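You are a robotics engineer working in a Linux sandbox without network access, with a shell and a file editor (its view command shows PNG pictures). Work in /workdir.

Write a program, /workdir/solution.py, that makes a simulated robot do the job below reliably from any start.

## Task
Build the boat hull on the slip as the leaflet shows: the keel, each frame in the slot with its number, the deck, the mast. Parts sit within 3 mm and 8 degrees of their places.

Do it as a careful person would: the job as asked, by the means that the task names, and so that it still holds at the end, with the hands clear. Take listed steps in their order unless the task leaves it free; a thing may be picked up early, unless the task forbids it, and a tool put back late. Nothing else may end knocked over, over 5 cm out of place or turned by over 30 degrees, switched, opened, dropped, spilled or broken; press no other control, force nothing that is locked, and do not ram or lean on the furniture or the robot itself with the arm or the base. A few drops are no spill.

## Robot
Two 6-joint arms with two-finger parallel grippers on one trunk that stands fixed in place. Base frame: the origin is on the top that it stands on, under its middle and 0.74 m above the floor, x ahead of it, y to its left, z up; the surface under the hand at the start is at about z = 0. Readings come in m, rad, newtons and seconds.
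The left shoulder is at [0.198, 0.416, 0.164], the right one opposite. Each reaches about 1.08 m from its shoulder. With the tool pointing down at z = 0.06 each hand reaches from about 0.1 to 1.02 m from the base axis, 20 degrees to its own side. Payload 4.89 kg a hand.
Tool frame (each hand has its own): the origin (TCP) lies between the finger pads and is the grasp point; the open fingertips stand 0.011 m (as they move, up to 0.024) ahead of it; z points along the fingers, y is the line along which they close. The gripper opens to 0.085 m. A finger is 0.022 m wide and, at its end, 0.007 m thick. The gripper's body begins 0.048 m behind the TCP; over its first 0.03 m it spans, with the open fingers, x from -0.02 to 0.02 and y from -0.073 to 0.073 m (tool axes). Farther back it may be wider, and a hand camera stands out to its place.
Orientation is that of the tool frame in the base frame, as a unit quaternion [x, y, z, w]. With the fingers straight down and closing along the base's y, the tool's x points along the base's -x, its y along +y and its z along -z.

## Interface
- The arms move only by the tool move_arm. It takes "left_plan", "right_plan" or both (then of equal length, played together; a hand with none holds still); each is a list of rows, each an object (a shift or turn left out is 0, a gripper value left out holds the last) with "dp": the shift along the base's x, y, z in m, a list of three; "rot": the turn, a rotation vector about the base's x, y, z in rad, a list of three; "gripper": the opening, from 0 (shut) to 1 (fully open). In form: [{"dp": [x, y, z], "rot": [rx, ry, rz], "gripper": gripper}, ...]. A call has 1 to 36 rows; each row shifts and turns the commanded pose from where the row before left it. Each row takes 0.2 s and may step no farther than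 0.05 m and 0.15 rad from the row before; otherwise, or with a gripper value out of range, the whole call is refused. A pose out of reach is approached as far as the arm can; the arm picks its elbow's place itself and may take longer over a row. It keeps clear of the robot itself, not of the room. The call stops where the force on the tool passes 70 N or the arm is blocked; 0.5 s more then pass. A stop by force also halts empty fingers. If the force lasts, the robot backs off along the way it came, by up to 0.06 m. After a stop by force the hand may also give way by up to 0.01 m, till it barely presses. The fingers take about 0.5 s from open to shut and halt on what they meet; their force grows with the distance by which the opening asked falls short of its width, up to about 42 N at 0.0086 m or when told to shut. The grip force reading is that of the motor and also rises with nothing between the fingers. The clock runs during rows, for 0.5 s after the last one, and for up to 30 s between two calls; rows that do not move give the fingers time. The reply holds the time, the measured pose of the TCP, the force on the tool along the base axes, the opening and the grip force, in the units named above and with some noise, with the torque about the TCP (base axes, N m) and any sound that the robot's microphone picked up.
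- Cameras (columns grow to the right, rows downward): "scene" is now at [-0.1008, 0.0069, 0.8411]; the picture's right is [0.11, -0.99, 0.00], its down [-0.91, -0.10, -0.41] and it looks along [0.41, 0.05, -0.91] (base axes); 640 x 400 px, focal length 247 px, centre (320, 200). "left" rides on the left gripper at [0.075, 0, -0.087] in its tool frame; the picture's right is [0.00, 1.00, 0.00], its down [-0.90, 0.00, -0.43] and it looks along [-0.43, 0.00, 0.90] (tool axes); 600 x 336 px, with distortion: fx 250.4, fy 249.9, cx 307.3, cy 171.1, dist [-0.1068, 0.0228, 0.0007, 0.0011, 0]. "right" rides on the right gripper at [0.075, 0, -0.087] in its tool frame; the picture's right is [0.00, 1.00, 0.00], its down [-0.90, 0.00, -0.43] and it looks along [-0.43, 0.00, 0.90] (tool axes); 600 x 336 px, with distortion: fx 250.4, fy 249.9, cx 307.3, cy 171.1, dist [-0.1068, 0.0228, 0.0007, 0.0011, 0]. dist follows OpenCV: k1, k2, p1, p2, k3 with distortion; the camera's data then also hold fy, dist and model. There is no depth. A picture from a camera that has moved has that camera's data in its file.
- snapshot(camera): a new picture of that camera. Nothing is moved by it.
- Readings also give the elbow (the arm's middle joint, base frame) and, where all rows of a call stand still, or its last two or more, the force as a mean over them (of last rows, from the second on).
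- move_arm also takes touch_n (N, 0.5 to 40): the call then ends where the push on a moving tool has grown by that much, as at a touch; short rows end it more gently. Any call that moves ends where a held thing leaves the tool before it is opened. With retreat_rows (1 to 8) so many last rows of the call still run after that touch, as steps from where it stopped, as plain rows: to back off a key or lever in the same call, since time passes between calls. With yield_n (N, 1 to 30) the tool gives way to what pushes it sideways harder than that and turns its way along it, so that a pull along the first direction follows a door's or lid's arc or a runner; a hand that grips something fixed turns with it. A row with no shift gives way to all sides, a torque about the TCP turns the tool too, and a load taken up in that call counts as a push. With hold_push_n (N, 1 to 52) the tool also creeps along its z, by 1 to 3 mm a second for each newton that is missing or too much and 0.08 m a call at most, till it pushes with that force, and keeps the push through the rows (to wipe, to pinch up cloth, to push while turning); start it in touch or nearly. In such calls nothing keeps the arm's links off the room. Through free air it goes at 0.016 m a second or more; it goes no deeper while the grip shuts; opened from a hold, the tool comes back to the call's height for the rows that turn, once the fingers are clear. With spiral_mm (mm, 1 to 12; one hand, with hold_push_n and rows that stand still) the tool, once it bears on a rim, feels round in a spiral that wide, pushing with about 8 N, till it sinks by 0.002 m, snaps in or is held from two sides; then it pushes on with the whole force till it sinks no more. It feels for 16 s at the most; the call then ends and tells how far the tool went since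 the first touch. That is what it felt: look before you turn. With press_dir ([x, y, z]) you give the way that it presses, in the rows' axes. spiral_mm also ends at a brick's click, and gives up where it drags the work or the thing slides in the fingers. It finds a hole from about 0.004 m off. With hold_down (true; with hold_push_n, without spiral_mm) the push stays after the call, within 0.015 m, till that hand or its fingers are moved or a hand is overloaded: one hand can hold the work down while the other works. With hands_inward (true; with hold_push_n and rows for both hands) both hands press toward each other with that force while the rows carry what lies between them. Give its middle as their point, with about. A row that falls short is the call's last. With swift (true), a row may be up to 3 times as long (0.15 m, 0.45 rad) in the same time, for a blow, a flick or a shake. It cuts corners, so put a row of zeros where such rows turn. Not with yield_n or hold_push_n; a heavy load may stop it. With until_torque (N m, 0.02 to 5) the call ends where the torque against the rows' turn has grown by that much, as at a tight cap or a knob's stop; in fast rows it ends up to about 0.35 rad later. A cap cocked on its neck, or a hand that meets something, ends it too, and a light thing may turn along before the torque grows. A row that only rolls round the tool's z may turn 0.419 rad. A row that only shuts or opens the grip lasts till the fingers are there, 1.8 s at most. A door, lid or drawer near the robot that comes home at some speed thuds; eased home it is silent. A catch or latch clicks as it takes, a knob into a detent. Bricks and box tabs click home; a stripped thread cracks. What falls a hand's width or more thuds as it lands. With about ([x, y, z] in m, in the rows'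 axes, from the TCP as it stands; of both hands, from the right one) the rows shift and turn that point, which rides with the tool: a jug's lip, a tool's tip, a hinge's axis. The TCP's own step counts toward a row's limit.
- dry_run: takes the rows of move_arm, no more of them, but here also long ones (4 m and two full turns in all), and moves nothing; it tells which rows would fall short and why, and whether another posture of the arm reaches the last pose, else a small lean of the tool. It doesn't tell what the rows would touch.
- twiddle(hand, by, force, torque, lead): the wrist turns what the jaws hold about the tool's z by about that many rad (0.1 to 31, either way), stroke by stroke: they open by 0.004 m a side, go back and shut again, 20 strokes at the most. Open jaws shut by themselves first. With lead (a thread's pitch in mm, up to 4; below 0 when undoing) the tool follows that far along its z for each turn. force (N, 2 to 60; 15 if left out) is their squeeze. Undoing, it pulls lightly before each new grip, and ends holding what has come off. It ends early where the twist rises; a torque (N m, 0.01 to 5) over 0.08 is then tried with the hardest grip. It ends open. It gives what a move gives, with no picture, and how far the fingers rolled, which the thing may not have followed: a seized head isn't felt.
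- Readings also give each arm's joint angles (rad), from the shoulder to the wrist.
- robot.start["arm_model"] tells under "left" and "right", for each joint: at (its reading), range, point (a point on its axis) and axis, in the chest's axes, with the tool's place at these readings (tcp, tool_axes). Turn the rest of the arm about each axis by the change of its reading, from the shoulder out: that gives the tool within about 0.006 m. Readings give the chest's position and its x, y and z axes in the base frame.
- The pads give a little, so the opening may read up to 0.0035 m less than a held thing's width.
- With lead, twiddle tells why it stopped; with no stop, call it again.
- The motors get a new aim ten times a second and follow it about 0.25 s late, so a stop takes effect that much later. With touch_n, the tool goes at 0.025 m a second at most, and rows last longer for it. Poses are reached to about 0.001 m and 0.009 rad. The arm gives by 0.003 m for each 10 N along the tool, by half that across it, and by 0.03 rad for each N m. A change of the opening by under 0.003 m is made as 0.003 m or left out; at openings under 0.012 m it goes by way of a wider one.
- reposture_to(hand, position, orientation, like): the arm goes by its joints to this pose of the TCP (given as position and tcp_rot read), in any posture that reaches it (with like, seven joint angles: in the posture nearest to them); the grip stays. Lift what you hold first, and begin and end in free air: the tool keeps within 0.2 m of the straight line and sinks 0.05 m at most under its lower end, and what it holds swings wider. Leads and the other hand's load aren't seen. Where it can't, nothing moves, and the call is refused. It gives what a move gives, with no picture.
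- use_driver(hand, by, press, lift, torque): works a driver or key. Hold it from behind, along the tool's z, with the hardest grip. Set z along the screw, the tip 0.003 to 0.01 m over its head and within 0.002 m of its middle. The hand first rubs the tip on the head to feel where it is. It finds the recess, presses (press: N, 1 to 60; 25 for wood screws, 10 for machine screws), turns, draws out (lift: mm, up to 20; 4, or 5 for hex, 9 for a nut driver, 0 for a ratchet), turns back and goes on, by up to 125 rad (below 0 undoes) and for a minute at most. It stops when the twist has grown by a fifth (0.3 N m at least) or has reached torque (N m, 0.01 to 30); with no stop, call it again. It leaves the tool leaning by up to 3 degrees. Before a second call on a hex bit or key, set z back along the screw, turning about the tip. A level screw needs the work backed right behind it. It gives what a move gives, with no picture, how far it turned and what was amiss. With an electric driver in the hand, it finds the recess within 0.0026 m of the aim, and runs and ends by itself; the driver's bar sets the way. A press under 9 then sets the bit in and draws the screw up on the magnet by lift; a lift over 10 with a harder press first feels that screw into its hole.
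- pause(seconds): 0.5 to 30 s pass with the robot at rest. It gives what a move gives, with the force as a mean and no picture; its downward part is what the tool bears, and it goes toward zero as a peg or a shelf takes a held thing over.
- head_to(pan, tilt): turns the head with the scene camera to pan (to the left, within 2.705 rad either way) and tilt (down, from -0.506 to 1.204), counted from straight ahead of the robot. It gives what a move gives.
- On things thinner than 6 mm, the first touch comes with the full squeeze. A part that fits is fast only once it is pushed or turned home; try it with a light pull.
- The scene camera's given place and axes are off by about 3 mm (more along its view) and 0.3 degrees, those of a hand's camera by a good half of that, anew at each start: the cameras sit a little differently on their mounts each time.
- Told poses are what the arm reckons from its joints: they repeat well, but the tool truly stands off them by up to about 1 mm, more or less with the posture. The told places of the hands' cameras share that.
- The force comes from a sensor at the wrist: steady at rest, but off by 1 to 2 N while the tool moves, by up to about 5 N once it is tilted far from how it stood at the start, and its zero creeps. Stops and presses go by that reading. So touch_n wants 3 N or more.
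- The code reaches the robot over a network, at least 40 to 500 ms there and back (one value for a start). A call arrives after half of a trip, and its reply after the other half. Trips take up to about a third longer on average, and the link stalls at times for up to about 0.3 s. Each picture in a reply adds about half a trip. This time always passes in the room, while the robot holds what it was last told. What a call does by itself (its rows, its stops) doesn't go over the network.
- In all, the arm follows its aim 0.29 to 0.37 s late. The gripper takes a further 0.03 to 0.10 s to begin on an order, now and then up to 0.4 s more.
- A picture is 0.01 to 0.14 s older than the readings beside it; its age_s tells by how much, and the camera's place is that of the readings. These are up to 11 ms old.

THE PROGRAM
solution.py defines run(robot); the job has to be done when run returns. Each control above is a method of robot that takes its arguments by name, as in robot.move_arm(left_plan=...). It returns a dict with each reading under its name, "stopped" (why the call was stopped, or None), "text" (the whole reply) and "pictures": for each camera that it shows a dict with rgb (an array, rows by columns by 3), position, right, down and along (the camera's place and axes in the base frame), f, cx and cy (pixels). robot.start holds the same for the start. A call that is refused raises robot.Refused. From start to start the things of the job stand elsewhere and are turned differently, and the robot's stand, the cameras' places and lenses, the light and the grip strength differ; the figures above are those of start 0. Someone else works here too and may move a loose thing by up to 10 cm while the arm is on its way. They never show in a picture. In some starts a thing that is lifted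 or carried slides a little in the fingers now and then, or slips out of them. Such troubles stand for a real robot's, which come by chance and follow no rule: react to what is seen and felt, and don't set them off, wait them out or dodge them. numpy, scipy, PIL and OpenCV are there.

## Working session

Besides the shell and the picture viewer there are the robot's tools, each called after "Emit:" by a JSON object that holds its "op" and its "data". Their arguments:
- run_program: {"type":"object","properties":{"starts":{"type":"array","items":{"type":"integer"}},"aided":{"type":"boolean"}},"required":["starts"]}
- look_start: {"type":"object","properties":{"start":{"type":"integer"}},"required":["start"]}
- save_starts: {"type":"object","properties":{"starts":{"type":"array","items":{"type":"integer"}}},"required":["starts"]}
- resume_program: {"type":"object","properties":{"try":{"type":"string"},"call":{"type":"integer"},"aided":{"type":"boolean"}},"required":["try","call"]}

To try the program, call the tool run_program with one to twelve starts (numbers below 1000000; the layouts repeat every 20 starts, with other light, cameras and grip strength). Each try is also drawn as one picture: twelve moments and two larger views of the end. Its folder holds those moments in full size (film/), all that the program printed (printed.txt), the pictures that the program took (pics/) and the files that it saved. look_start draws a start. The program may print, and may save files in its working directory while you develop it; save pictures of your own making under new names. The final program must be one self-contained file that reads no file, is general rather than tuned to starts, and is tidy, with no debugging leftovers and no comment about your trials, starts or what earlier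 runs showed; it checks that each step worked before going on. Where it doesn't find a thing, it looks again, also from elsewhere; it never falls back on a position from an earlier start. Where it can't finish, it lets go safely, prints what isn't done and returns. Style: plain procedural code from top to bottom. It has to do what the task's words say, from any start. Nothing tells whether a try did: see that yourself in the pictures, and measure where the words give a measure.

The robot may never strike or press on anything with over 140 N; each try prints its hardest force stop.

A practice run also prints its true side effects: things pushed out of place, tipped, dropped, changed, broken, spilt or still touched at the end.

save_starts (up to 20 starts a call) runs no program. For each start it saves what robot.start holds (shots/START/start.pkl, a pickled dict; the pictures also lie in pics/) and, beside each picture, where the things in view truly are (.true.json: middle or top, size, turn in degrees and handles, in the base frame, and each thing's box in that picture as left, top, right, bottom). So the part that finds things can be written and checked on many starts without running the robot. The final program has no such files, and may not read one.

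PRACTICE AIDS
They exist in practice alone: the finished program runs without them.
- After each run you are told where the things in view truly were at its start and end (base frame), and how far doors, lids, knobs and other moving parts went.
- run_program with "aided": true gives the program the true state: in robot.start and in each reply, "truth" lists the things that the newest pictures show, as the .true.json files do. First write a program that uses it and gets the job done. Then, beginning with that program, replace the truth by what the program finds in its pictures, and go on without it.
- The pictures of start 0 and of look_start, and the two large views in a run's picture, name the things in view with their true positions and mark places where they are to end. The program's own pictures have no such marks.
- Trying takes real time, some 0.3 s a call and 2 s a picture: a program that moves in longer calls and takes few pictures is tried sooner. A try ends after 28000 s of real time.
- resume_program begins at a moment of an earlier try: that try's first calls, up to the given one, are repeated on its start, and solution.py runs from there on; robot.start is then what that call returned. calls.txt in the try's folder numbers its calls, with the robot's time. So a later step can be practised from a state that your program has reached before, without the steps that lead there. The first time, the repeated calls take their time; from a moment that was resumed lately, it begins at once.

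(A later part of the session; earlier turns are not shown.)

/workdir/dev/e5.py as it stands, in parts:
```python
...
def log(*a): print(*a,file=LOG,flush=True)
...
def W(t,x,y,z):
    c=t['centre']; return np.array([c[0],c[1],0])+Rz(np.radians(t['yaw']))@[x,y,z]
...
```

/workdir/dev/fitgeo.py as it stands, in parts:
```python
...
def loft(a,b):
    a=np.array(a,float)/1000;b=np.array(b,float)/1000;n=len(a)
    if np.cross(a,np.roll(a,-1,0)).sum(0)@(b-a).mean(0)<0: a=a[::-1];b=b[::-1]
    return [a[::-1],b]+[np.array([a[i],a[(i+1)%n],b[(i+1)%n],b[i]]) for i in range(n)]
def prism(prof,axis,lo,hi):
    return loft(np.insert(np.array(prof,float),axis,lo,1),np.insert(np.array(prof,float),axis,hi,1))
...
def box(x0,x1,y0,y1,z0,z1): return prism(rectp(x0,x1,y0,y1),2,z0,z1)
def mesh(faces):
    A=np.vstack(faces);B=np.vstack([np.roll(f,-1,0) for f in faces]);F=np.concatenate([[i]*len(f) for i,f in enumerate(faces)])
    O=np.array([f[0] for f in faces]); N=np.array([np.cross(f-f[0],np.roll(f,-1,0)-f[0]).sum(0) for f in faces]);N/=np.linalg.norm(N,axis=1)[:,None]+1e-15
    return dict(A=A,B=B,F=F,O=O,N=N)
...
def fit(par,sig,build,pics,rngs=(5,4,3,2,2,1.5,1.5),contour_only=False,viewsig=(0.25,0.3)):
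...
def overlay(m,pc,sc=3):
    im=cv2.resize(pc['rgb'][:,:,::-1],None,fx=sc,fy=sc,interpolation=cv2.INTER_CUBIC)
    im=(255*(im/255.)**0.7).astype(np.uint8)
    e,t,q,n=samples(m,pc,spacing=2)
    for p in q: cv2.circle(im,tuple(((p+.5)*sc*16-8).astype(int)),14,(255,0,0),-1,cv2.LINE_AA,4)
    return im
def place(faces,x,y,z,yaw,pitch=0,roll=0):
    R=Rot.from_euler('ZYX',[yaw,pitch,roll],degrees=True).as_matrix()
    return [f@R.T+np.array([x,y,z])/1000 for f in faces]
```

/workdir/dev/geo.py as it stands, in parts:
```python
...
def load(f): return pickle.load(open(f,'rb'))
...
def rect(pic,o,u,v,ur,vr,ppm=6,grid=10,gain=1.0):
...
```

View /workdir/tmp/a.png

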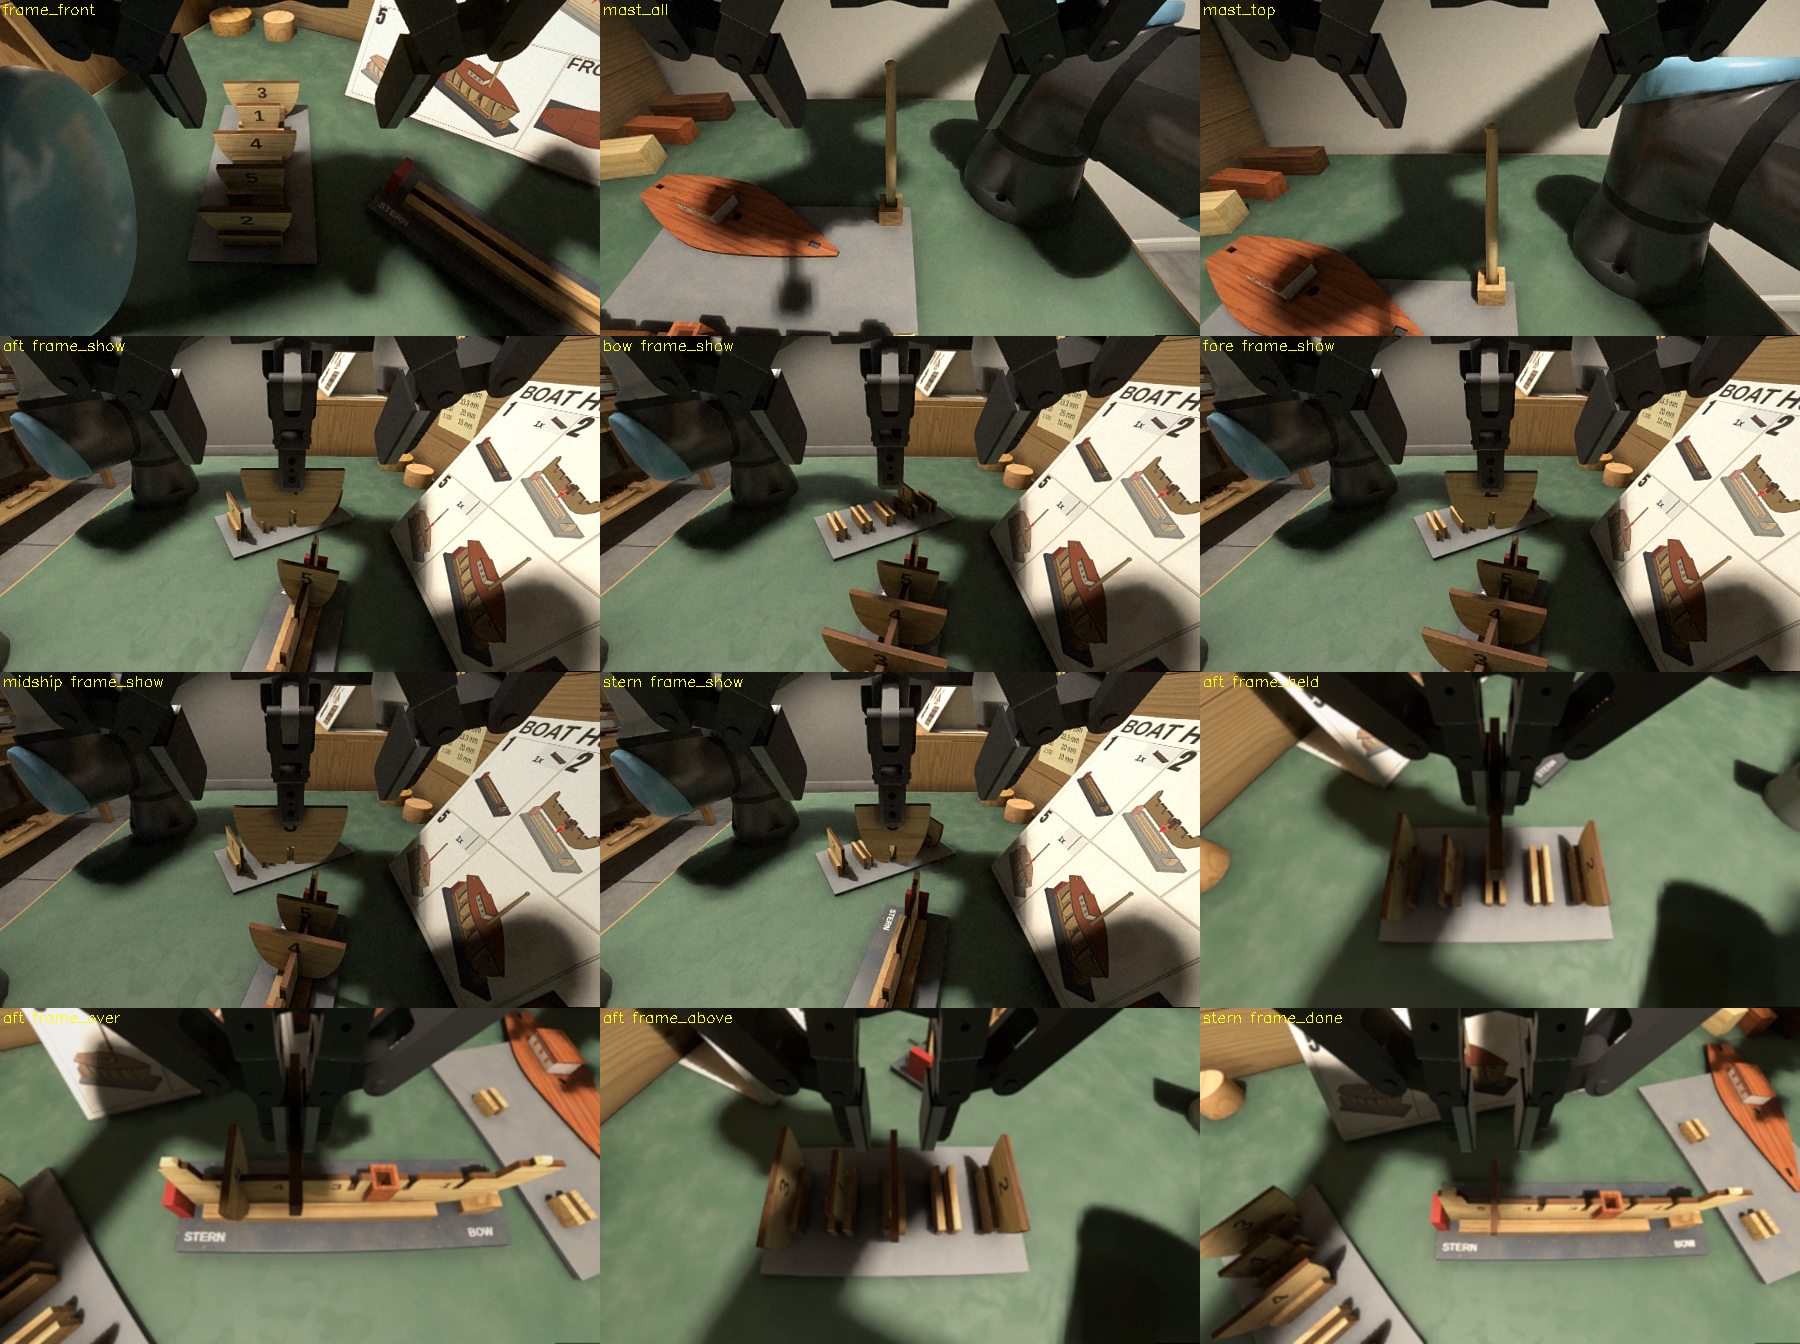

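```bash
cd /workdir/dev && cat > g2.py <<'E'
from fitgeo import *
import glob
R='/workdir/runs/005_start19/'
NAMES=['fore','midship','aft','stern'];W=dict(fore=80,midship=100,aft=90,stern=66,bow=52)
pics=[load(R+n+' frame_show.pkl') for n in NAMES]
ims=[]
for n,p in zip(NAMES,pics):
    t=[x for x in p['truth'] if x['name']==n+' frame']
    print(n,t[0]['centre'] if t else None,t[0]['yaw'] if t else None,p['position'])
    c=t[0]['centre'];a=np.radians(t[0]['yaw'])
    ims.append(rect(p,np.array(c)-[0,0.003,0.03],[np.cos(a),np.sin(a),0],[0,0,1],(-60,60),(-10,70),ppm=7,grid=10,gain=2.0))
cv2.imwrite('../tmp/a.png',np.vstack([np.hstack(ims[:2]),np.hstack(ims[2:])]))
E
python3 g2.py
```

```text
fore [0.36, 0.1, 0.16] 0.0 [ 0.3594 -0.0987  0.2758]
midship [0.359, 0.101, 0.16] 0.0 [ 0.3591 -0.0993  0.2768]
aft [0.361, 0.099, 0.162] 0.0 [ 0.36   -0.1001  0.2762]
stern [0.36, 0.101, 0.162] 0.0 [ 0.3595 -0.099   0.2763]
```

View /workdir/tmp/a.png

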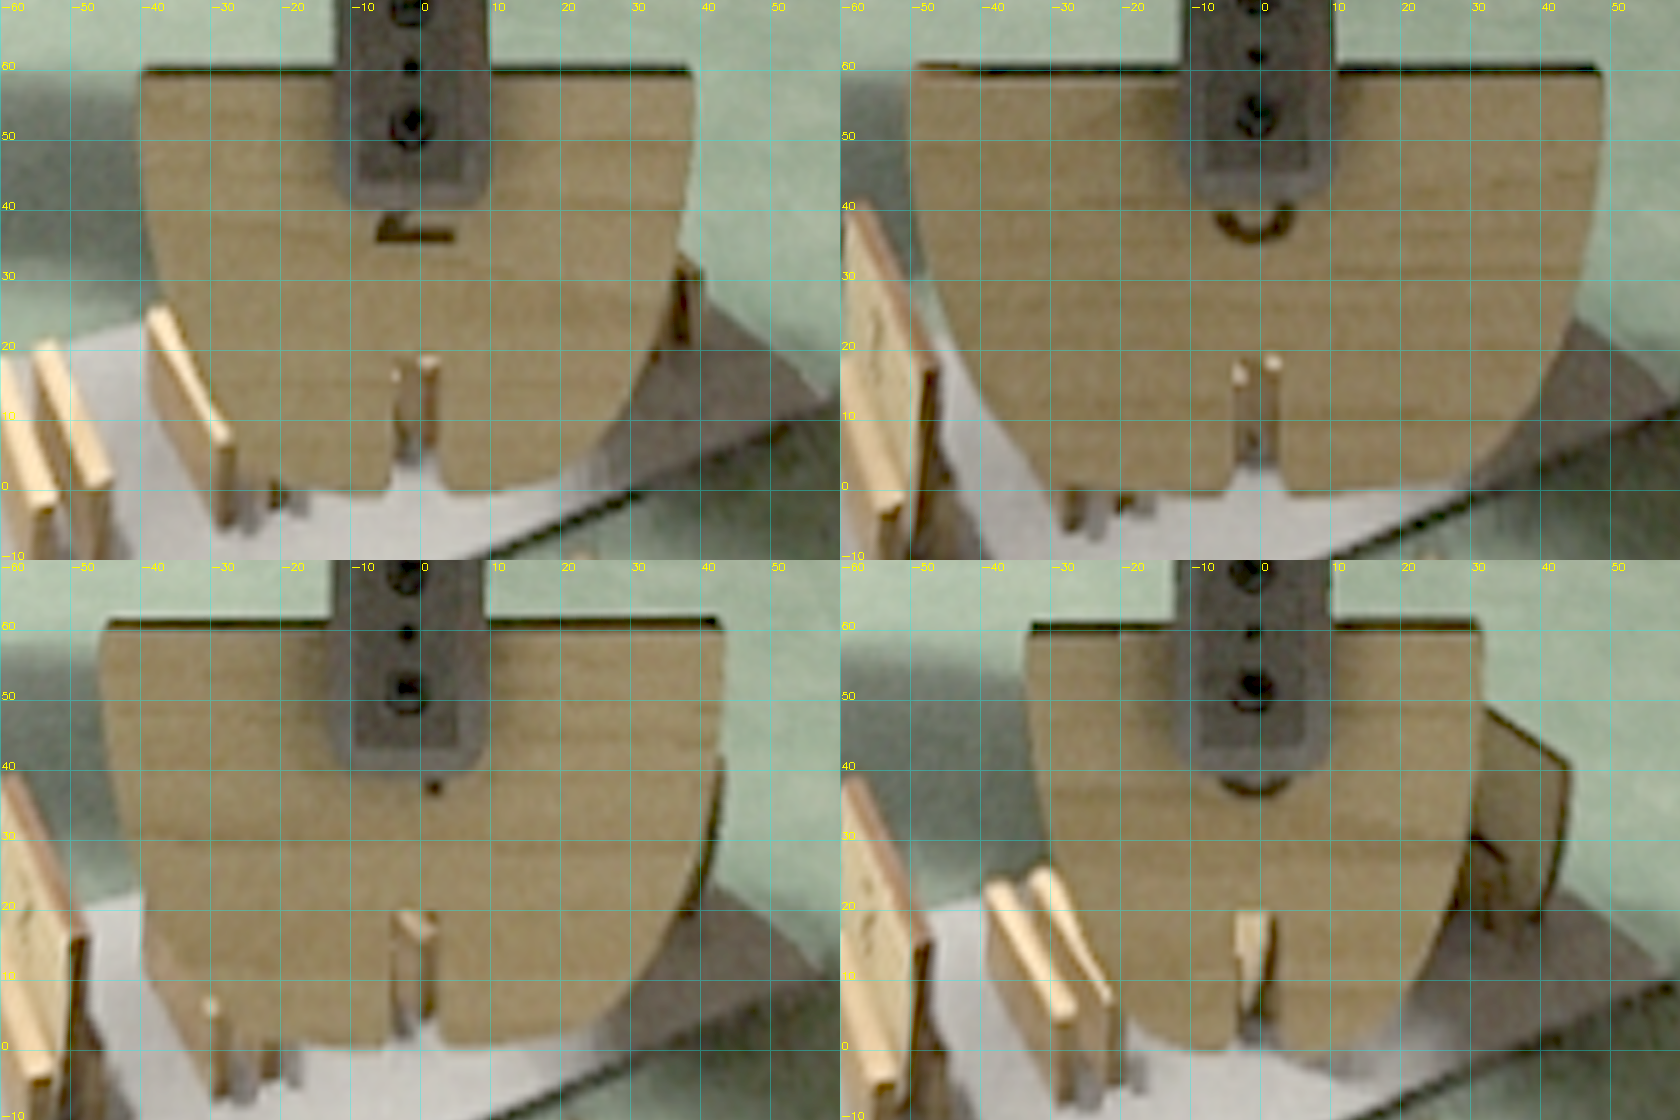

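```bash
cd /workdir/dev && cat > g2.py <<'E'
from fitgeo import *
import glob
R='/workdir/runs/005_start19/'
NAMES=['fore','midship','aft','stern'];W=dict(fore=80,midship=100,aft=90,stern=66,bow=52)
ZS=[60,47,34,23,14,7,2.5,0.6,0];FR=[1,.985,.945,.89,.82,.72,.6,.47,.25]
def frame(p,w):
    s=[(w/2*p['f%d'%i],z) for i,z in enumerate(ZS)]+[(p['cw'],0),(p['sw'],p['cz']),(p['sw'],20)]
    return prism(s+[(-x,z) for x,z in s[::-1]],1,-3,3)
P=dict(c0=0,c1=0,c2=0,c3=0,c4=0,c5=0,cw=4.75,sw=3.3,cz=2.5)
for i,f in enumerate(FR): P['f%d'%i]=f
P0=dict(P)
if __name__=='__main__':
  pics=[load(R+n+' frame_show.pkl') for n in NAMES]
  sig=dict(cw=.5,sw=.3,cz=1);sig.update({'f%d'%i:0.05 for i in range(1,8)})
  for i,(n,p) in enumerate(zip(NAMES,pics)):
    c=[x for x in p['truth'] if x['name']==n+' frame'][0]['centre']
    P.update({'x%d'%i:c[0]*1000-1.5,'y%d'%i:c[1]*1000,'z%d'%i:c[2]*1000-30,'p%d'%i:0});sig.update({'x%d'%i:2,'y%d'%i:2,'z%d'%i:2,'p%d'%i:1})
  def build(p,i): return place(frame(p,W[NAMES[i]])+box(-11,11,-10,10,42,90),p['x%d'%i],p['y%d'%i],p['z%d'%i],0,p['p%d'%i])
  build.perview=True
  par,cams=fit(P,sig,build,pics,rngs=(3,2,2,1.5,1.5))
  print([round(par['f%d'%i],3) for i in range(9)])
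  # rack
  R='/workdir/runs/008_start0/'
  pics=[load(f) for f in sorted(glob.glob(R+'*rack.pkl'))]
  P=dict(par);P.update(rx=304,ry=435,ra=-91,hl=30,h0=3.3,h1=9,hz=32,bw=65,bl=120,pitch=46)
  sig={k:2 for k in 'c0 c1 c2 c3 c4 c5 rx ry ra hl h1 bw bl pitch'.split()};sig['h0']=.3
  for k in range(5): P['w%d'%k]=[80,66,90,52,100][k];sig['w%d'%k]=2;P['l%d'%k]=30;sig['l%d'%k]=5
  def build(p,i):
    f=box(-p['bw'],p['bw'],-p['bl'],p['bl'],0,8)
    for k in range(5):
        y=(k-2)*p['pitch'];l=p['l%d'%k]
        f+=box(-l,l,y+p['h0'],y+p['h1'],8,p['hz'])+box(-l,l,y-p['h1'],y-p['h0'],8,p['hz'])+place(frame(p,p['w%d'%k]),0,y,8,0)
    return place(f,p['rx'],p['ry'],0,p['ra'])
  par,cams=fit(P,sig,build,pics,rngs=(4,3,3,2,2,1.5,1.5))
  m=mesh(build(par,0));a=overlay(m,cams[5],2)
  # mast + board
  R='/workdir/runs/004_start19/'
  pics=[load(f) for f in sorted(glob.glob(R+'mast*.pkl')+glob.glob(R+'deck*.pkl')+glob.glob(R+'keel*.pkl'))]
  g1=pickle.load(open('/workdir/tmp/g1.pkl','rb'))[0];import g1 as G
  P=dict(g1);P.update(mX=239,mY=-360,r0=5,r1=5,r2=3.6,r3=4.5,z1=92,z2=172,Bx=365,By=-280,Ba=0,Bl=150,Bw=95,Hw=12)
  sig={k:2 for k in 'mX mY Bx By Ba Bl Bw Hw z2'.split()};sig.update(r0=.5,r1=.5,r2=.5,r3=.5,z1=20)
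  ring=lambda r,z:[(r*np.cos(a),r*np.sin(a),z) for a in np.arange(16)*np.pi/8]
  def build(p,i):
    f=loft(ring(p['r0'],0),ring(p['r1'],p['z1']))+loft(ring(p['r1'],p['z1']),ring(p['r2'],p['z2']))+loft(ring(p['r2'],p['z2']),ring(p['r3'],178))+loft(ring(p['r3'],178),ring(2.5,182))
    return place(f+box(-p['Hw'],p['Hw'],-p['Hw'],p['Hw'],0,26),p['mX'],p['mY'],8,0)+place(box(-p['Bl'],p['Bl'],-p['Bw'],p['Bw'],0,8),p['Bx'],p['By'],0,p['Ba'])+G.build(p,i)
  par,cams=fit(P,sig,build,pics,rngs=(3,2,1.5,1.5));print(g1['kx'],g1['ky'],g1['ka'],g1['hx0'],g1['hx1'])
  p=load(R+'mast_all.pkl');d=np.array([0.239,-0.36,0])-p['position'];d[2]=0;d/=np.linalg.norm(d)
  b=rect(p,[0.239,-0.36,0.008],[0,0,1],np.cross(d,[0,0,1]),(0,200),(-15,15),ppm=6,gain=2)
  cv2.imwrite('../tmp/a.png',np.vstack([a,b]))
E
python3 g2.py; python3 - <<'E'
import json,numpy as np
for s in range(20):
    T={}
    for c in('scene','left','right'):
        for t in json.load(open(f'/workdir/shots/{s}/pics/000_{c}.true.json'))['things']: T[t['name']]=t
    def rel(a,b):
        if a not in T or b not in T: return None
        y=np.radians(T[b]['yaw']);d=(np.array(T[a]['centre'])-T[b]['centre'])*1000
        return [round(d[0]*np.cos(y)+d[1]*np.sin(y)),round(-d[0]*np.sin(y)+d[1]*np.cos(y)),round(T[a]['yaw']-T[b]['yaw'])]
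    f=lambda n:(T[n]['centre'][:2],T[n]['yaw']) if n in T else None
    B='keel and deck board'
    print(s,'slip',f('building slip'),'keel/b',rel('boat keel',B),'mast/b',rel('boat mast',B),'deck/b',rel('boat deck',B),'mast',f('boat mast')[0],'f2',f('fore frame'),'leaf',f('leaflet'))
E
```

```text
n 583 median|r| 0.13865711082470453
cw=4.75(0.50), sw=3.26(0.14), cz=2.50(1.00), f1=0.98(0.01), f2=0.95(0.01), f3=0.88(0.01), f4=0.81(0.01), f5=0.71(0.02), f6=0.60(0.03), f7=0.47(0.05), x0=359.24(0.32), y0=100.59(0.92), z0=130.66(0.47), p0=-0.30(0.18), x1=358.31(0.29), y1=99.60(0.86), z1=131.78(0.45), p1=0.06(0.14), x2=359.85(0.32), y2=100.20(0.74), z2=131.09(0.40), p2=-0.35(0.16), x3=359.72(0.33), y3=101.90(0.92), z3=130.98(0.47), p3=-0.63(0.19)
[1, np.float64(0.981), np.float64(0.949), np.float64(0.88), np.float64(0.808), np.float64(0.71), np.float64(0.597), np.float64(0.474), 0.25]
n 5114 median|r| 0.2267618933068614
c0=0.07(0.23), c1=-0.63(0.20), c2=1.15(0.43), c3=-2.57(0.70), c4=-0.53(0.83), c5=-1.58(1.23), rx=304.59(0.15), ry=434.96(0.14), ra=-90.55(0.08), hl=30.00(2.00), h1=9.85(0.05), bw=64.54(0.12), bl=119.44(0.23), pitch=46.01(0.09), h0=3.76(0.08), w0=79.60(0.27), l0=29.56(0.17), w1=65.65(0.25), l1=29.42(0.15), w2=89.51(0.30), l2=29.76(0.20), w3=51.43(0.38), l3=29.51(0.18), w4=99.70(0.33), l4=29.59(0.25)
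n 15402 median|r| 0.1747214447531436
mX=239.03(0.05), mY=-360.96(0.06), Bx=365.28(0.03), By=-280.58(0.03), Ba=-0.01(0.01), Bl=149.66(0.03), Bw=94.81(0.03), Hw=13.12(0.05), z2=172.37(1.99), r0=5.57(0.34), r1=6.04(0.13), r2=4.94(0.17), r3=4.60(0.45), z1=88.33(7.04)
366.3328813780924 -214.66615669803323 0.024036465435391906 -91.21855191043048 52.13535281628703
0 slip ([0.254, 0.055], 21.0) keel/b [-66, 1, 90] mast/b [80, -126, 0] deck/b [26, -1, 270] mast [0.165, -0.272] f2 ([0.212, 0.436], -91.0) leaf ([0.519, 1.035], -90.0)
1 slip ([0.288, -0.024], 142.0) keel/b [-66, 0, 90] mast/b [80, -125, 0] deck/b [27, -1, 270] mast [0.225, -0.368] f2 ([0.263, 0.298], -78.0) leaf ([0.569, 0.935], -90.0)
2 slip ([0.319, 0.055], 171.0) keel/b None mast/b None deck/b None mast [0.226, -0.377] f2 ([0.26, 0.344], -115.0) leaf ([0.569, 0.935], -90.0)
3 slip ([0.318, -0.011], 18.0) keel/b [-66, 1, 90] mast/b [80, -125, 0] deck/b [93, 53, 54] mast [0.231, -0.381] f2 ([0.244, 0.247], -91.0) leaf ([0.633, 0.11], -91.0)
4 slip ([0.342, -0.001], -59.0) keel/b [-66, 0, 90] mast/b [81, -125, 0] deck/b [27, 0, -90] mast [0.229, -0.373] f2 ([0.262, 0.341], -112.0) leaf ([0.628, 0.002], -89.0)
5 slip ([0.314, 0.08], -140.0) keel/b [-66, 1, 90] mast/b [80, -126, 0] deck/b [27, -1, 270] mast [0.239, -0.31] f2 ([0.26, 0.308], -63.0) leaf ([0.618, 0.138], -87.0)
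6 slip ([0.319, 0.002], 153.0) keel/b [-66, 1, 90] mast/b [80, -126, 0] deck/b [57, 62, 93] mast [0.205, -0.355] f2 ([0.259, 0.295], -85.0) leaf ([0.635, -0.024], -89.0)
7 slip ([0.297, -0.027], -166.0) keel/b [-66, 1, 90] mast/b [79, -126, 0] deck/b [76, 64, 98] mast [0.235, -0.366] f2 ([0.247, 0.289], -94.0) leaf ([0.634, -0.003], -90.0)
8 slip ([0.33, 0.075], -36.0) keel/b [-66, 1, 90] mast/b [80, -126, 0] deck/b [117, 46, 46] mast [0.213, -0.31] f2 ([0.271, 0.391], -102.0) leaf ([0.619, 0.057], -93.0)
9 slip ([0.307, 0.079], 134.0) keel/b [-66, 2, 90] mast/b [80, -125, 0] deck/b [26, -1, 270] mast [0.218, -0.323] f2 ([0.274, 0.399], -106.0) leaf ([0.63, 0.06], -90.0)
10 slip ([0.305, -0.106], 7.0) keel/b [-66, 1, 90] mast/b [81, -126, 0] deck/b [27, -2, 270] mast [0.218, -0.364] f2 ([0.265, 0.274], -100.0) leaf ([0.639, 0.115], -89.0)
11 slip ([0.308, 0.018], -70.0) keel/b [-66, 1, 90] mast/b [79, -126, 0] deck/b [40, 97, -85] mast [0.221, -0.377] f2 ([0.27, 0.341], -114.0) leaf ([0.634, 0.037], -92.0)
12 slip ([0.341, 0.064], -121.0) keel/b [-66, 1, 90] mast/b [80, -126, 0] deck/b [27, -1, -90] mast [0.226, -0.314] f2 ([0.266, 0.343], -77.0) leaf ([0.569, 0.985], -90.0)
13 slip ([0.295, -0.006], 168.0) keel/b [-66, 1, 90] mast/b [81, -126, 0] deck/b [42, 48, 95] mast [0.239, -0.372] f2 ([0.269, 0.332], -115.0) leaf ([0.63, 0.01], -90.0)
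14 slip ([0.294, -0.094], 175.0) keel/b [-66, 1, 90] mast/b [80, -127, 0] deck/b [115, 22, -9] mast [0.223, -0.369] f2 ([0.253, 0.29], -89.0) leaf ([0.623, 0.003], -93.0)Traceback (most recent call last):
  File "<stdin>", line 12, in <module>
TypeError: 'NoneType' object is not subscriptable
```

View /workdir/tmp/a.png

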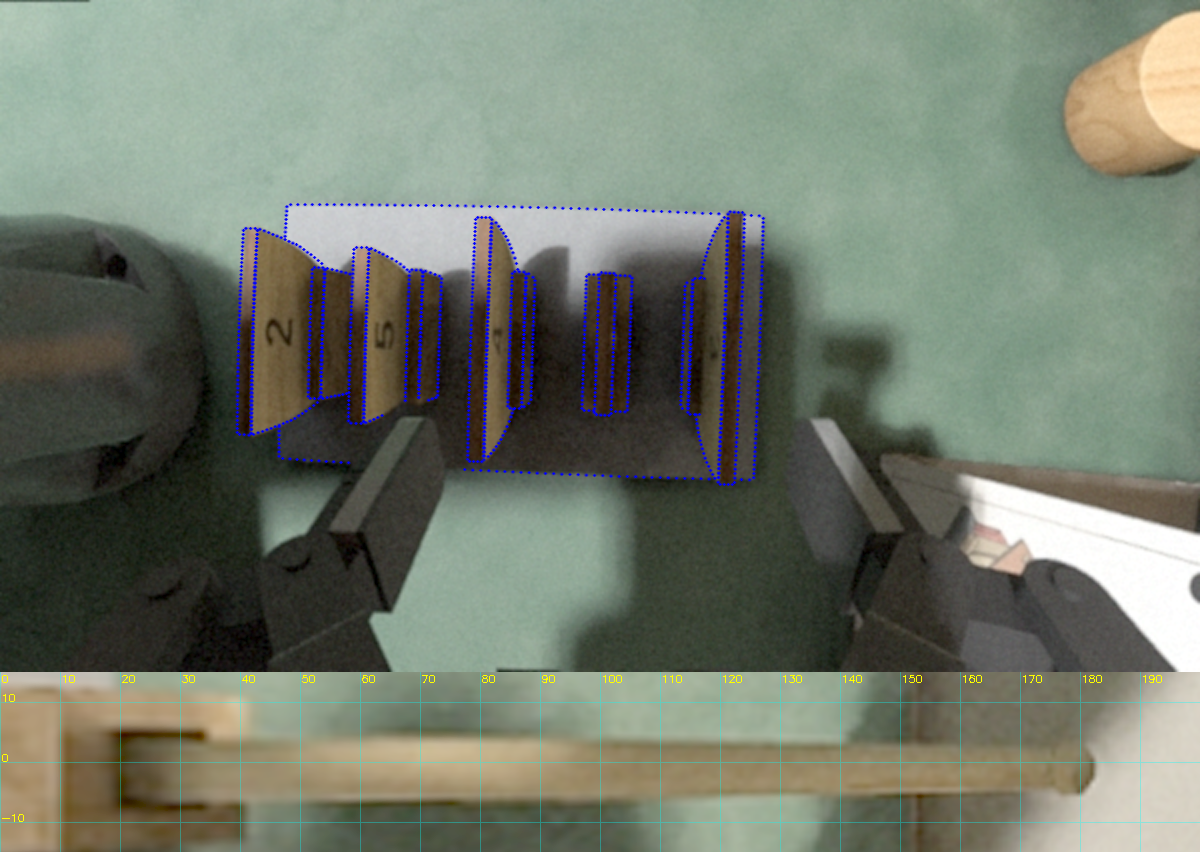

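```bash
cd /workdir
for s in 0 5 8 19; do echo "== $s"; grep -E "^==|inhand|SOUND" runs/006_start$s/log.txt | python3 -c "
import sys,re
import numpy as np
last=None
for l in sys.stdin:
    if l.startswith('=='): name=l[3:16];last=None;continue
    if 'SOUND' in l: print(l.strip());continue
    m=re.search(r't (\S+) tcp (\[.*?\]) inhand \[(.*?)\] yaw (\S+) tilt (\S+) gap (\S+)',l)
    v=np.array(m[3].split(),float)
    if last is not None and (np.abs(v-last[0]).max()>2.5 or abs(float(m[5])-last[1])>1): print(name,last[2],last[0],last[1],'->',m[1],m[2],v,m[4],m[5],m[6])
    last=(v,float(m[5]),m[1]+m[2])
"; done
```

```text
== 0
boat keel [0. 23.9[0.2801, -0.1412, 0.1703] [-30.2   0.3   9.1] 0.0 -> 25.7 [0.2298, 0.0456, 0.17] [-31.4   0.2  16.9] 0.0 3 0.0059
boat keel [0. 26.7[0.2302, 0.0454, 0.1039] [-31.1   0.5  16.8] 3.0 -> 29.4 [0.231, 0.0459, 0.0696] [-30.9   0.1  14.9] 0.0 0 0.0059
fore frame [0 72.2[0.23, 0.3823, 0.1654] [-41.3  39.5 127.2] 0.0 -> 73.5 [0.2295, 0.3821, 0.1959] [-41.7  39.2 157.7] 0.0 0 0.0
fore frame [0 73.5[0.2295, 0.3821, 0.1959] [-41.7  39.2 157.7] 0.0 -> 74.5 [0.2291, 0.3821, 0.2753] [-41.4  39.  237.2] 0.0 0 0.0
fore frame [0 74.5[0.2291, 0.3821, 0.2753] [-41.4  39.  237.2] 0.0 -> 79.5 [0.309, 0.0144, 0.275] [ 415.8 -118.7  237.4] -22.0 0 0.0
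fore frame [0 79.5[0.309, 0.0144, 0.275] [ 415.8 -118.7  237.4] 0.0 -> 80.5 [0.309, 0.0143, 0.2253] [ 416.6 -117.2  187.3] -22.0 0 0.0
fore frame [0 80.5[0.309, 0.0143, 0.2253] [ 416.6 -117.2  187.3] 0.0 -> 83.0 [0.3091, 0.0145, 0.1827] [ 416.3 -117.7  144.4] -22.0 0 0.0
midship frame 98.6[0.4148, 0.3801, 0.1657] [-41.1  40.  127.6] 0.0 -> 99.9 [0.4142, 0.3799, 0.1957] [-41.6  39.6 157.6] 0.0 0 0.0
midship frame 99.9[0.4142, 0.3799, 0.1957] [-41.6  39.6 157.6] 0.0 -> 101.0 [0.4139, 0.3798, 0.2756] [-41.9  39.5 237.5] 0.0 0 0.0
midship frame 101.0[0.4139, 0.3798, 0.2756] [-41.9  39.5 237.5] 0.0 -> 105.9 [0.2696, -0.0005, 0.276] [439.2 103.5 240.5] -22.0 0 0.0
midship frame 105.9[0.2696, -0.0005, 0.276] [439.2 103.5 240.5] 0.0 -> 107.0 [0.2695, -0.0001, 0.2255] [438.9 105.8 189.2] -22.0 0 0.0
midship frame 107.0[0.2695, -0.0001, 0.2255] [438.9 105.8 189.2] 0.0 -> 109.4 [0.27, -0.0, 0.1841] [439.1 105.  147.3] -22.0 0 0.0
aft frame [0. 125.2[0.3222, 0.3825, 0.1655] [-39.7  38.5 127.6] 0.0 -> 126.4 [0.3218, 0.3822, 0.1959] [-40.1  38.2 158. ] 0.0 0 0.0
aft frame [0. 126.4[0.3218, 0.3822, 0.1959] [-40.1  38.2 158. ] 0.0 -> 127.5 [0.322, 0.3823, 0.2755] [-39.5  38.5 237.6] 0.0 0 0.0
aft frame [0. 127.5[0.322, 0.3823, 0.2755] [-39.5  38.5 237.6] 0.0 -> 132.6 [0.2277, -0.0147, 0.2758] [452.1  52.4 239.6] -22.0 0 0.0
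aft frame [0. 132.6[0.2277, -0.0147, 0.2758] [452.1  52.4 239.6] 0.0 -> 133.7 [0.2278, -0.015, 0.2258] [452.7  52.2 189.6] -22.0 0 0.0
aft frame [0. 133.7[0.2278, -0.015, 0.2258] [452.7  52.2 189.6] 0.0 -> 136.1 [0.2277, -0.0144, 0.1838] [452.2  52.3 147.6] -22.0 0 0.0
stern frame [ 151.8[0.2757, 0.3826, 0.1658] [-40.7  38.3 127.6] 0.0 -> 153.0 [0.2755, 0.3823, 0.1959] [-41.1  38.3 157.7] 0.0 0 0.0
stern frame [ 153.0[0.2755, 0.3823, 0.1959] [-41.1  38.3 157.7] 0.0 -> 154.1 [0.2753, 0.3824, 0.2758] [-40.9  39.2 237.5] 0.0 0 0.0
stern frame [ 154.1[0.2753, 0.3824, 0.2758] [-40.9  39.2 237.5] 0.0 -> 159.0 [0.1855, -0.0315, 0.2761] [468.6  49.  240. ] -22.0 0 0.0
stern frame [ 159.0[0.1855, -0.0315, 0.2761] [468.6  49.  240. ] 0.0 -> 160.1 [0.1856, -0.0311, 0.2261] [469.   48.2 188.7] -22.0 0 0.0
stern frame [ 160.1[0.1856, -0.0311, 0.2261] [469.   48.2 188.7] 0.0 -> 162.5 [0.1856, -0.0314, 0.184] [469.5  47.9 146. ] -22.0 0 0.0
boat deck [0. 191.1[0.2369, 0.0489, 0.123] [24.5 -0.1 15.5] 1.0 -> 192.2 [0.2368, 0.0487, 0.123] [23.7 -3.  18.2] -0.1 10 0.0684
boat mast [0. 205.0[0.2005, -0.1167, 0.2558] [158.4  23.6 157.6] 5.0 -> 207.2 [0.2022, -0.104, 0.2715] [170.   24.8 174.4] -12.3 5 0.0
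boat mast [0. 216.6[0.2009, -0.1179, 0.2569] [157.7 -12.6 159.6] 5.0 -> 218.7 [0.2022, -0.1053, 0.2721] [170.4 -15.8 174.4] 1.2 5 0.0
boat mast [0. 228.1[0.2013, -0.1176, 0.2575] [153.5 -41.3 159.8] 5.0 -> 230.1 [0.2024, -0.1052, 0.2762] [164.6 -46.8 178.6] 11.8 5 0.0
== 5
boat keel [0. 35.4[0.334, 0.0964, 0.1046] [30.1 -0.1  9.7] 0.0 -> 37.7 [0.332, 0.0948, 0.081] [31.1  0.2 13.1] 0.0 7 0.0061
bow frame [0. 66.0[0.2494, 0.025, 0.1199] [-0.3  0.4 36.9] 1.0 -> 67.2 [0.2493, 0.0251, 0.1199] [-0.  -1.7 37.9] 0.3 13 0.0241
fore frame [0 90.0[0.2829, 0.0536, 0.125] [ 0.2  0.3 37. ] 0.0 -> 91.2 [0.2827, 0.0549, 0.125] [-1.  -3.2 38. ] -0.5 13 0.0241
midship frame 114.2[0.317, 0.0816, 0.1302] [ 0.4  0.1 37.2] 1.0 -> 115.4 [0.3169, 0.0828, 0.1304] [-0.1 -2.7 37.4] 0.4 13 0.0241
boat deck [0. 188.1[0.3302, 0.0947, 0.1556] [26.9 -0.6 15.5] 0.0 -> 190.9 [0.3315, 0.0957, 0.1235] [27.1 -0.5 13.4] 0.0 4 0.0394
boat mast [0. 218.7[0.2999, 0.0665, 0.259] [ 1.7 -0.7 65. ] 0.0 -> 219.9 [0.2994, 0.0657, 0.2587] [-85.7  -0.6 135.8] 70.6 94 0.0422
== 8
midship frame 100.7[0.4505, 0.3515, 0.1856] [-1.6 -0.1 37.6] 0.0 -> 103.0 [0.3261, 0.076, 0.1855] [-1.3 -0.3 43.5] 0.0 0 0.0061
boat deck [0. 173.4[0.3678, -0.3247, 0.0653] [-25.2   0.7  17.2] 4.0 -> 174.8 [0.3672, -0.3247, 0.1697] [-25.    0.4  23.6] 0.0 3 0.0397
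boat deck [0. 174.8[0.3672, -0.3247, 0.1697] [-25.    0.4  23.6] 3.0 -> 177.9 [0.3142, 0.0865, 0.1699] [-24.5  -0.   26.9] 0.0 3 0.04
boat deck [0. 179.0[0.3148, 0.0863, 0.1555] [-24.7   0.4  26.5] 3.0 -> 181.6 [0.3151, 0.0874, 0.1256] [-26.   -0.2  24.5] 0.0 1 0.0397
== 19
SOUND [('heard', 'thud')]
boat keel [0. 22.4[0.3348, -0.2145, 0.1698] [-31.2   0.4   9.7] 0.0 -> 25.2 [0.3502, -0.0519, 0.1696] [-49.7  34.5 146.6] 56.0 93 0.0
bow frame [0. 51.9[0.3277, -0.0802, 0.0972] [ 0.8  0.1 37.2] 0.0 -> 53.4 [0.3277, -0.0802, 0.0972] [59.5 15.3 85.1] -73.0 104 0.024
fore frame [0 76.0[0.3394, -0.0377, 0.0976] [ 0.3 -0.3 36.6] 0.0 -> 77.5 [0.3394, -0.0377, 0.0975] [-10.1  -0.5  34.5] 0.0 17 0.024
midship frame 100.3[0.3519, 0.0042, 0.0969] [-0.2 -0.  36.9] 0.0 -> 101.8 [0.352, 0.0043, 0.0968] [-36.   34.2  74.7] -18.0 96 0.024
aft frame [0. 123.7[0.364, 0.046, 0.0981] [ 0.2  0.  37.1] 0.0 -> 125.3 [0.364, 0.046, 0.098] [64.3 -1.6 59.7] -3.0 66 0.024
boat deck [0. 171.4[0.3555, 0.0197, 0.1552] [24.6 -0.3 15.1] 0.0 -> 174.1 [0.356, 0.0203, 0.1162] [25.2 -0.1 14.3] -0.0 3 0.0396
boat deck [0. 174.1[0.356, 0.0203, 0.1162] [25.2 -0.1 14.3] 3.0 -> 176.1 [0.356, 0.0203, 0.1163] [-33.4 -18.3  59.2] 1.0 3 0.0688
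boat mast [0. 205.8[0.3469, -0.0167, 0.2054] [ 0.1 -0.3 73.4] 0.0 -> 206.9 [0.3469, -0.0167, 0.2054] [  1.2 -11.   71.4] -1.0 4 0.0423
```

```bash
mkdir -p /workdir/src && cd /workdir/src && cat > a_shapes.py <<'E'
"""Builds the boat hull on its slip: the keel, the five frames, the deck and the mast.

Every thing is found by fitting a model of its shape to the hand cameras' pictures. One hand carries a part while
the other watches, so that the part is measured against its seat just before it goes in, and again afterwards.
"""
import itertools

import cv2
import numpy as np
from scipy.optimize import linear_sum_assignment
from scipy.spatial import cKDTree
from scipy.spatial.transform import Rotation

MM = 0.001
DEG = np.pi / 180
HANDS = ("left", "right")
OTHER = {"left": "right", "right": "left"}
SIDE = {"left": 1, "right": -1}
UP = np.array([0.0, 0.0, 1.0])
RANDOM = np.random.default_rng(0)
inv = np.linalg.inv


# ---------------------------------------------------------------- poses (4 x 4 matrices)

def rigid(rotation, position):
    matrix = np.eye(4)
    matrix[:3, :3] = rotation
    matrix[:3, 3] = position
    return matrix


def pose(x=0.0, y=0.0, z=0.0, yaw=0.0, pitch=0.0, roll=0.0):
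    return rigid(Rotation.from_euler("ZYX", [yaw, pitch, roll]).as_matrix(), [x, y, z])


def twist(step):
    """The pose that a shift and a rotation vector make."""
    return rigid(Rotation.from_rotvec(step[3:]).as_matrix(), step[:3])


def untwist(matrix):
    return np.r_[matrix[:3, 3], Rotation.from_matrix(matrix[:3, :3]).as_rotvec()]


def shifted(matrix, shift):
    return rigid(matrix[:3, :3], matrix[:3, 3] + shift)


def apply(matrix, points):
    return np.asarray(points) @ matrix[:3, :3].T + matrix[:3, 3]


def unit(vectors):
    return vectors / (np.linalg.norm(vectors, axis=-1, keepdims=True) + 1e-12)


def dot(a, b):
    return (a * b).sum(-1)


# ---------------------------------------------------------------- shapes (measures in mm)

def loft(base, top, wood=True):
    """A solid between two polygons with equally many corners."""
    base, top = np.array(base, float) * MM, np.array(top, float) * MM
    if np.cross(base, np.roll(base, -1, 0)).sum(0) @ (top - base).mean(0) < 0:
        base, top = base[::-1], top[::-1]
    return [(base, top, wood)]


def prism(outline, axis, low, high, wood=True):
    outline = np.array(outline, float)
    return loft(np.insert(outline, axis, low, 1), np.insert(outline, axis, high, 1), wood)


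def rectangle(x0, x1, y0, y1, z):
    return [(x0, y0, z), (x1, y0, z), (x1, y1, z), (x0, y1, z)]


def block(x0, x1, y0, y1, z0, z1, wood=True):
    return loft(rectangle(x0, x1, y0, y1, z0), rectangle(x0, x1, y0, y1, z1), wood)


def ring(radius, z, x=0.0):
    return [(x + radius * np.cos(a), radius * np.sin(a), z) for a in np.arange(12) * np.pi / 6]


def mirrored(half):
    return half + [(-x, z) for x, z in half[::-1]]


def mesh(solids):
    """The faces of these solids, and their edges, each with the two faces that meet there."""
    faces, edges, meeting, solid_of, wood_of = [], [], [], [], []
    for number, (base, top, wood) in enumerate(solids):
        count, first = len(base), len(faces)
        faces += [base[::-1], top]
        for i in range(count):
            j, side = (i + 1) % count, first + 2 + i
            faces.append(np.array([base[i], base[j], top[j], top[i]]))
            edges += [(base[i], base[j]), (top[i], top[j]), (base[j], top[j])]
            meeting += [(side, first), (side, first + 1), (side, first + 2 + j)]
        solid_of += [number] * (count + 2)
        wood_of += [wood] * (count + 2)
    normals = unit(np.array([np.cross(face - face[0], np.roll(face, -1, 0) - face[0]).sum(0) for face in faces]))
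    return {"faces": faces, "normal": normals, "corner": np.array([face[0] for face in faces]),
            "edges": np.array(edges), "meeting": np.array(meeting), "solid": np.array(solid_of),
            "wood": np.array(wood_of)}


def make_shape(solids, halo, spacing=5 * MM):
    """A mesh with a cloud of points on its surface, and a halo of points that lie just outside its outline."""
    shape = mesh(solids)
    cloud = [np.linspace(a, b, 2 + int(np.linalg.norm(b - a) / spacing))[:-1] for a, b in shape["edges"]]
    for face, normal in zip(shape["faces"], shape["normal"]):
        u = unit(face[1] - face[0])
        plane = np.array([u, np.cross(normal, u)])
        flat = ((face - face[0]) @ plane.T).astype(np.float32)
        spans = [np.arange(low + spacing / 2, high, spacing) for low, high in zip(flat.min(0), flat.max(0))]
        inside = [p for p in itertools.product(*spans) if cv2.pointPolygonTest(flat, tuple(map(float, p)), False) > 0]
        cloud.append(face[0] + np.reshape(inside, (-1, 2)) @ plane)
    cloud = np.vstack(cloud)
    shape["cloud"] = cloud[np.unique(np.round(cloud / (0.6 * spacing)), axis=0, return_index=True)[1]]
    shape["middle"] = (cloud.min(0) + cloud.max(0)) / 2
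    halo = np.array(halo, float) * MM
    shape["halo"] = np.vstack([np.linspace(a, b, 2 + int(np.linalg.norm(b - a) / spacing))
                               for a, b in zip(halo, np.roll(halo, -1, 0))])
    return shape


SLOT_X = (79, 35, -9, -53, -97)
FRAME_WIDTH = (52, 80, 100, 90, 66)
FRAMES = tuple("frame %d" % number for number in range(1, 6))
PARTS = ("keel",) + FRAMES + ("deck", "mast")
TAB_X = (-135, 121)
MAST_X = 13
RACK_PITCH = 46


def keel_shape():
    outline = [(-145, 0), (-145, 76), (-125, 76), (-121, 56)]
    for x in SLOT_X[::-1]:
        outline += [(x - 4.75, 56), (x - 3.3, 54), (x - 3.3, 36), (x + 3.3, 36), (x + 3.3, 54), (x + 4.75, 56)]
    outline += [(103, 56), (107, 76), (145, 76), (135.5, 50.6), (120.7, 27.2), (100.4, 9), (75, 0.4), (60, 0)]
    solids = prism(outline, 1, -3, 3) + block(MAST_X - 10, MAST_X + 10, -10, 10, 28.5, 56)
    for x in TAB_X:
        solids += block(x - 6, x + 6, -3, 3, 76, 81)
        solids += loft(rectangle(x - 6, x + 6, -3, 3, 81), rectangle(x - 3.6, x + 3.6, -1.3, 1.3, 85))
    halo = [(-152, -7), (-152, 90), (-118, 90), (-114, 64), (96, 64), (100, 90), (154, 90), (130, 20), (80, -7)]
    return make_shape(solids, np.insert(halo, 1, 0, 1))


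def frame_shape(width):
    heights = (60, 47, 34, 23, 14, 7, 2.5, 0.6, 0)
    shares = (1, 0.983, 0.947, 0.885, 0.81, 0.71, 0.6, 0.47, 0.25)
    half = [(share * width / 2, z) for share, z in zip(shares, heights)] + [(4.75, 0), (3.3, 2), (3.3, 20)]
    halo = mirrored([(width / 2 + 5, 66), (width / 2 + 4, 30), (0.35 * width + 4, -5)])
    return make_shape(prism(mirrored(half), 1, -3, 3), np.insert(halo, 1, 0, 1), 4 * MM)


def deck_shape():
    half = list(zip((-149, -125, -100, -75, -55, -35, -15, 5, 25, 50, 80, 110, 143, 149),
                    (22, 29, 36.2, 42.45, 46.65, 49.8, 51.2, 49.6, 45.7, 38.6, 28.7, 17.8, 5.3, 2.7)))
    outline = half + [(x, -y) for x, y in half[::-1]]
    solids = prism(outline, 2, 0, 4) + block(-71, -1.6, -17.3, 17.3, 4, 22, False) + block(-74, 1, -20, 20, 22, 25)
    halo = [(1.05 * x, y + 7 * np.sign(y), 2) for x, y in outline]
    return make_shape(solids, halo)


def mast_shape():
    steps = [ring(radius, z) for radius, z in ((5, 0), (5, 92), (3.7, 173), (4.5, 178), (2.4, 182))]
    solids = [solid for low, high in zip(steps, steps[1:]) for solid in loft(low, high)]
    halo = [(0, -11, -8), (0, 11, -8), (0, 11, 190), (0, -11, 190)]
    return make_shape(solids, halo, 4 * MM)


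def slip_shape():
    solids = block(-155, 155, -45, 45, 0, 12, False)
    for side in (-1, 1):
        rail = [(3.15, 12), (18.15, 12), (18.15, 25), (5.2, 25), (3.15, 21.8)]
        solids += prism([(side * y, z) for y, z in rail], 0, -127.7, 79)
    solids += prism([(-152.8, 12), (-140.4, 12), (-140.4, 42.7), (-143.6, 50), (-152.8, 50)], 1, -15, 15)
    solids += prism([(108, 12), (135, 12), (135, 37.2), (125.5, 37.2), (108, 21)], 1, -15, 15)
    return make_shape(solids, rectangle(-165, 165, -55, 55, 0))


def rack_shape():
    solids = block(-65, 65, -120, 120, 0, 8, False)
    for y in RACK_PITCH * np.arange(-2, 3):
        solids += block(-30, 30, y + 3.5, y + 9.6, 8, 32) + block(-30, 30, y - 9.6, y - 3.5, 8, 32)
    return make_shape(solids, rectangle(-75, 75, -130, 130, 0))


def board_shape():
    solids = block(-150, 150, -95, 95, 0, 8, False) + block(-139, -113, -93, -67, 8, 34)
    for x in (-90, 53):
        solids += block(x - 15, x + 15, 69.3, 77.5, 8, 23.7) + block(x - 15, x + 15, 54.5, 62.7, 8, 23.7)
    return make_shape(solids, rectangle(-160, 160, -105, 105, 0), 6 * MM)


SHAPE = {"keel": keel_shape(), "deck": deck_shape(), "mast": mast_shape(), "slip": slip_shape(),
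         "rack": rack_shape(), "board": board_shape()}
SHAPE.update({name: frame_shape(width) for name, width in zip(FRAMES, FRAME_WIDTH)})

# Where the keel and the mast stand on their board, and where each part belongs on the thing that takes it.
ON_BOARD = {"keel": pose(1 * MM, 66 * MM, 8 * MM), "mast": pose(-126 * MM, -80 * MM, 8 * MM)}
SEAT = {"keel": ("slip", pose(6 * MM, 0, 12 * MM)), "deck": ("keel", pose(0, 0, 76 * MM)),
        "mast": ("deck", pose(MAST_X * MM, 0, -44 * MM))}
SEAT.update({name: ("keel", pose(x * MM, 0, 16 * MM, np.pi / 2)) for name, x in zip(FRAMES, SLOT_X)})

FULL_GAP = 0.085


def tip_reach(gap):
    """How far the fingertips stand ahead of the TCP at this opening."""
    return np.interp(gap, [0, 0.021, 0.0425, 0.059, 0.0725, 0.085], [0.024, 0.024, 0.022, 0.0192, 0.0155, 0.0107])


def hand_boxes(gap):
    """The hand as boxes in the tool frame: both pads first, then fingers, knuckles, body and camera."""
    g, tip = gap / 2 / MM, tip_reach(gap) / MM
    boxes = []
    for half_width, inner, outer, back, front in ((11, g, g + 7, tip - 38, tip), (11, g + 7, g + 13, tip - 40, tip - 6),
                                                  (19.5, g + 2, g + 31, tip - 60, tip - 39)):
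        boxes += [(-half_width, half_width, inner, outer, back, front),
                  (-half_width, half_width, -outer, -inner, back, front)]
    wide = max(64, g + 32)
    boxes += [(-19.5, 19.5, -wide, wide, -95, min(tip - 60, -45)), (-40, 40, -42, 42, -200, -95),
              (-56, 93, -20, 20, -128, -82)]
    return np.array(boxes, float)
E
cat > /workdir/dev/col.py <<'E'
import sys,glob,json,time;sys.path.insert(0,'/workdir/dev')
t=time.time();exec(open('/workdir/src/a_shapes.py').read());print(time.time()-t,{k:(len(v['cloud']),len(v['halo']),len(v['faces'])) for k,v in SHAPE.items()})
from geo import load,project
ims=[]
for s in(0,2,5,7,11,13,16,18):
    st=load(f'/workdir/shots/{s}/start.pkl')
    for c in('right',):
        rgb=st['pictures'][c]['rgb']
        L=np.log(cv2.GaussianBlur(rgb.astype(np.float32),(0,0),0.8)+6)
        u=L[...,0]-L[...,1];v=L[...,1]-L[...,2]
        h=np.histogram2d(v.ravel(),u.ravel(),bins=(168,200),range=((-.3,1.1),(-.5,1.17)))[0]
        h=cv2.resize((np.log1p(h)*35).clip(0,255).astype(np.uint8),(300,252),interpolation=0);h=cv2.cvtColor(h,cv2.COLOR_GRAY2BGR)
        for a in(-.25,0,.25,.5): cv2.line(h,(int((a+.5)*180),0),(int((a+.5)*180),252),(0,90,0) if a else (0,0,200))
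        for a in(0,.25,.5): cv2.line(h,(0,int((a+.3)*180)),(300,int((a+.3)*180)),(0,90,0) if a else (0,0,200))
        ims.append(np.hstack([cv2.resize(rgb[:,:,::-1],(450,252)),h]))
cv2.imwrite('/workdir/tmp/a.png',np.vstack([np.hstack(ims[i:i+2]) for i in range(0,8,2)]))
E
python3 /workdir/dev/col.py
```

```text
0.5611131191253662 {'keel': (1950, 176, 74), 'deck': (2669, 190, 42), 'mast': (786, 116, 56), 'slip': (4440, 184, 34), 'rack': (4987, 172, 66), 'board': (4008, 184, 36), 'frame 1': (514, 72, 26), 'frame 2': (738, 86, 26), 'frame 3': (895, 94, 26), 'frame 4': (825, 90, 26), 'frame 5': (620, 80, 26)}
```

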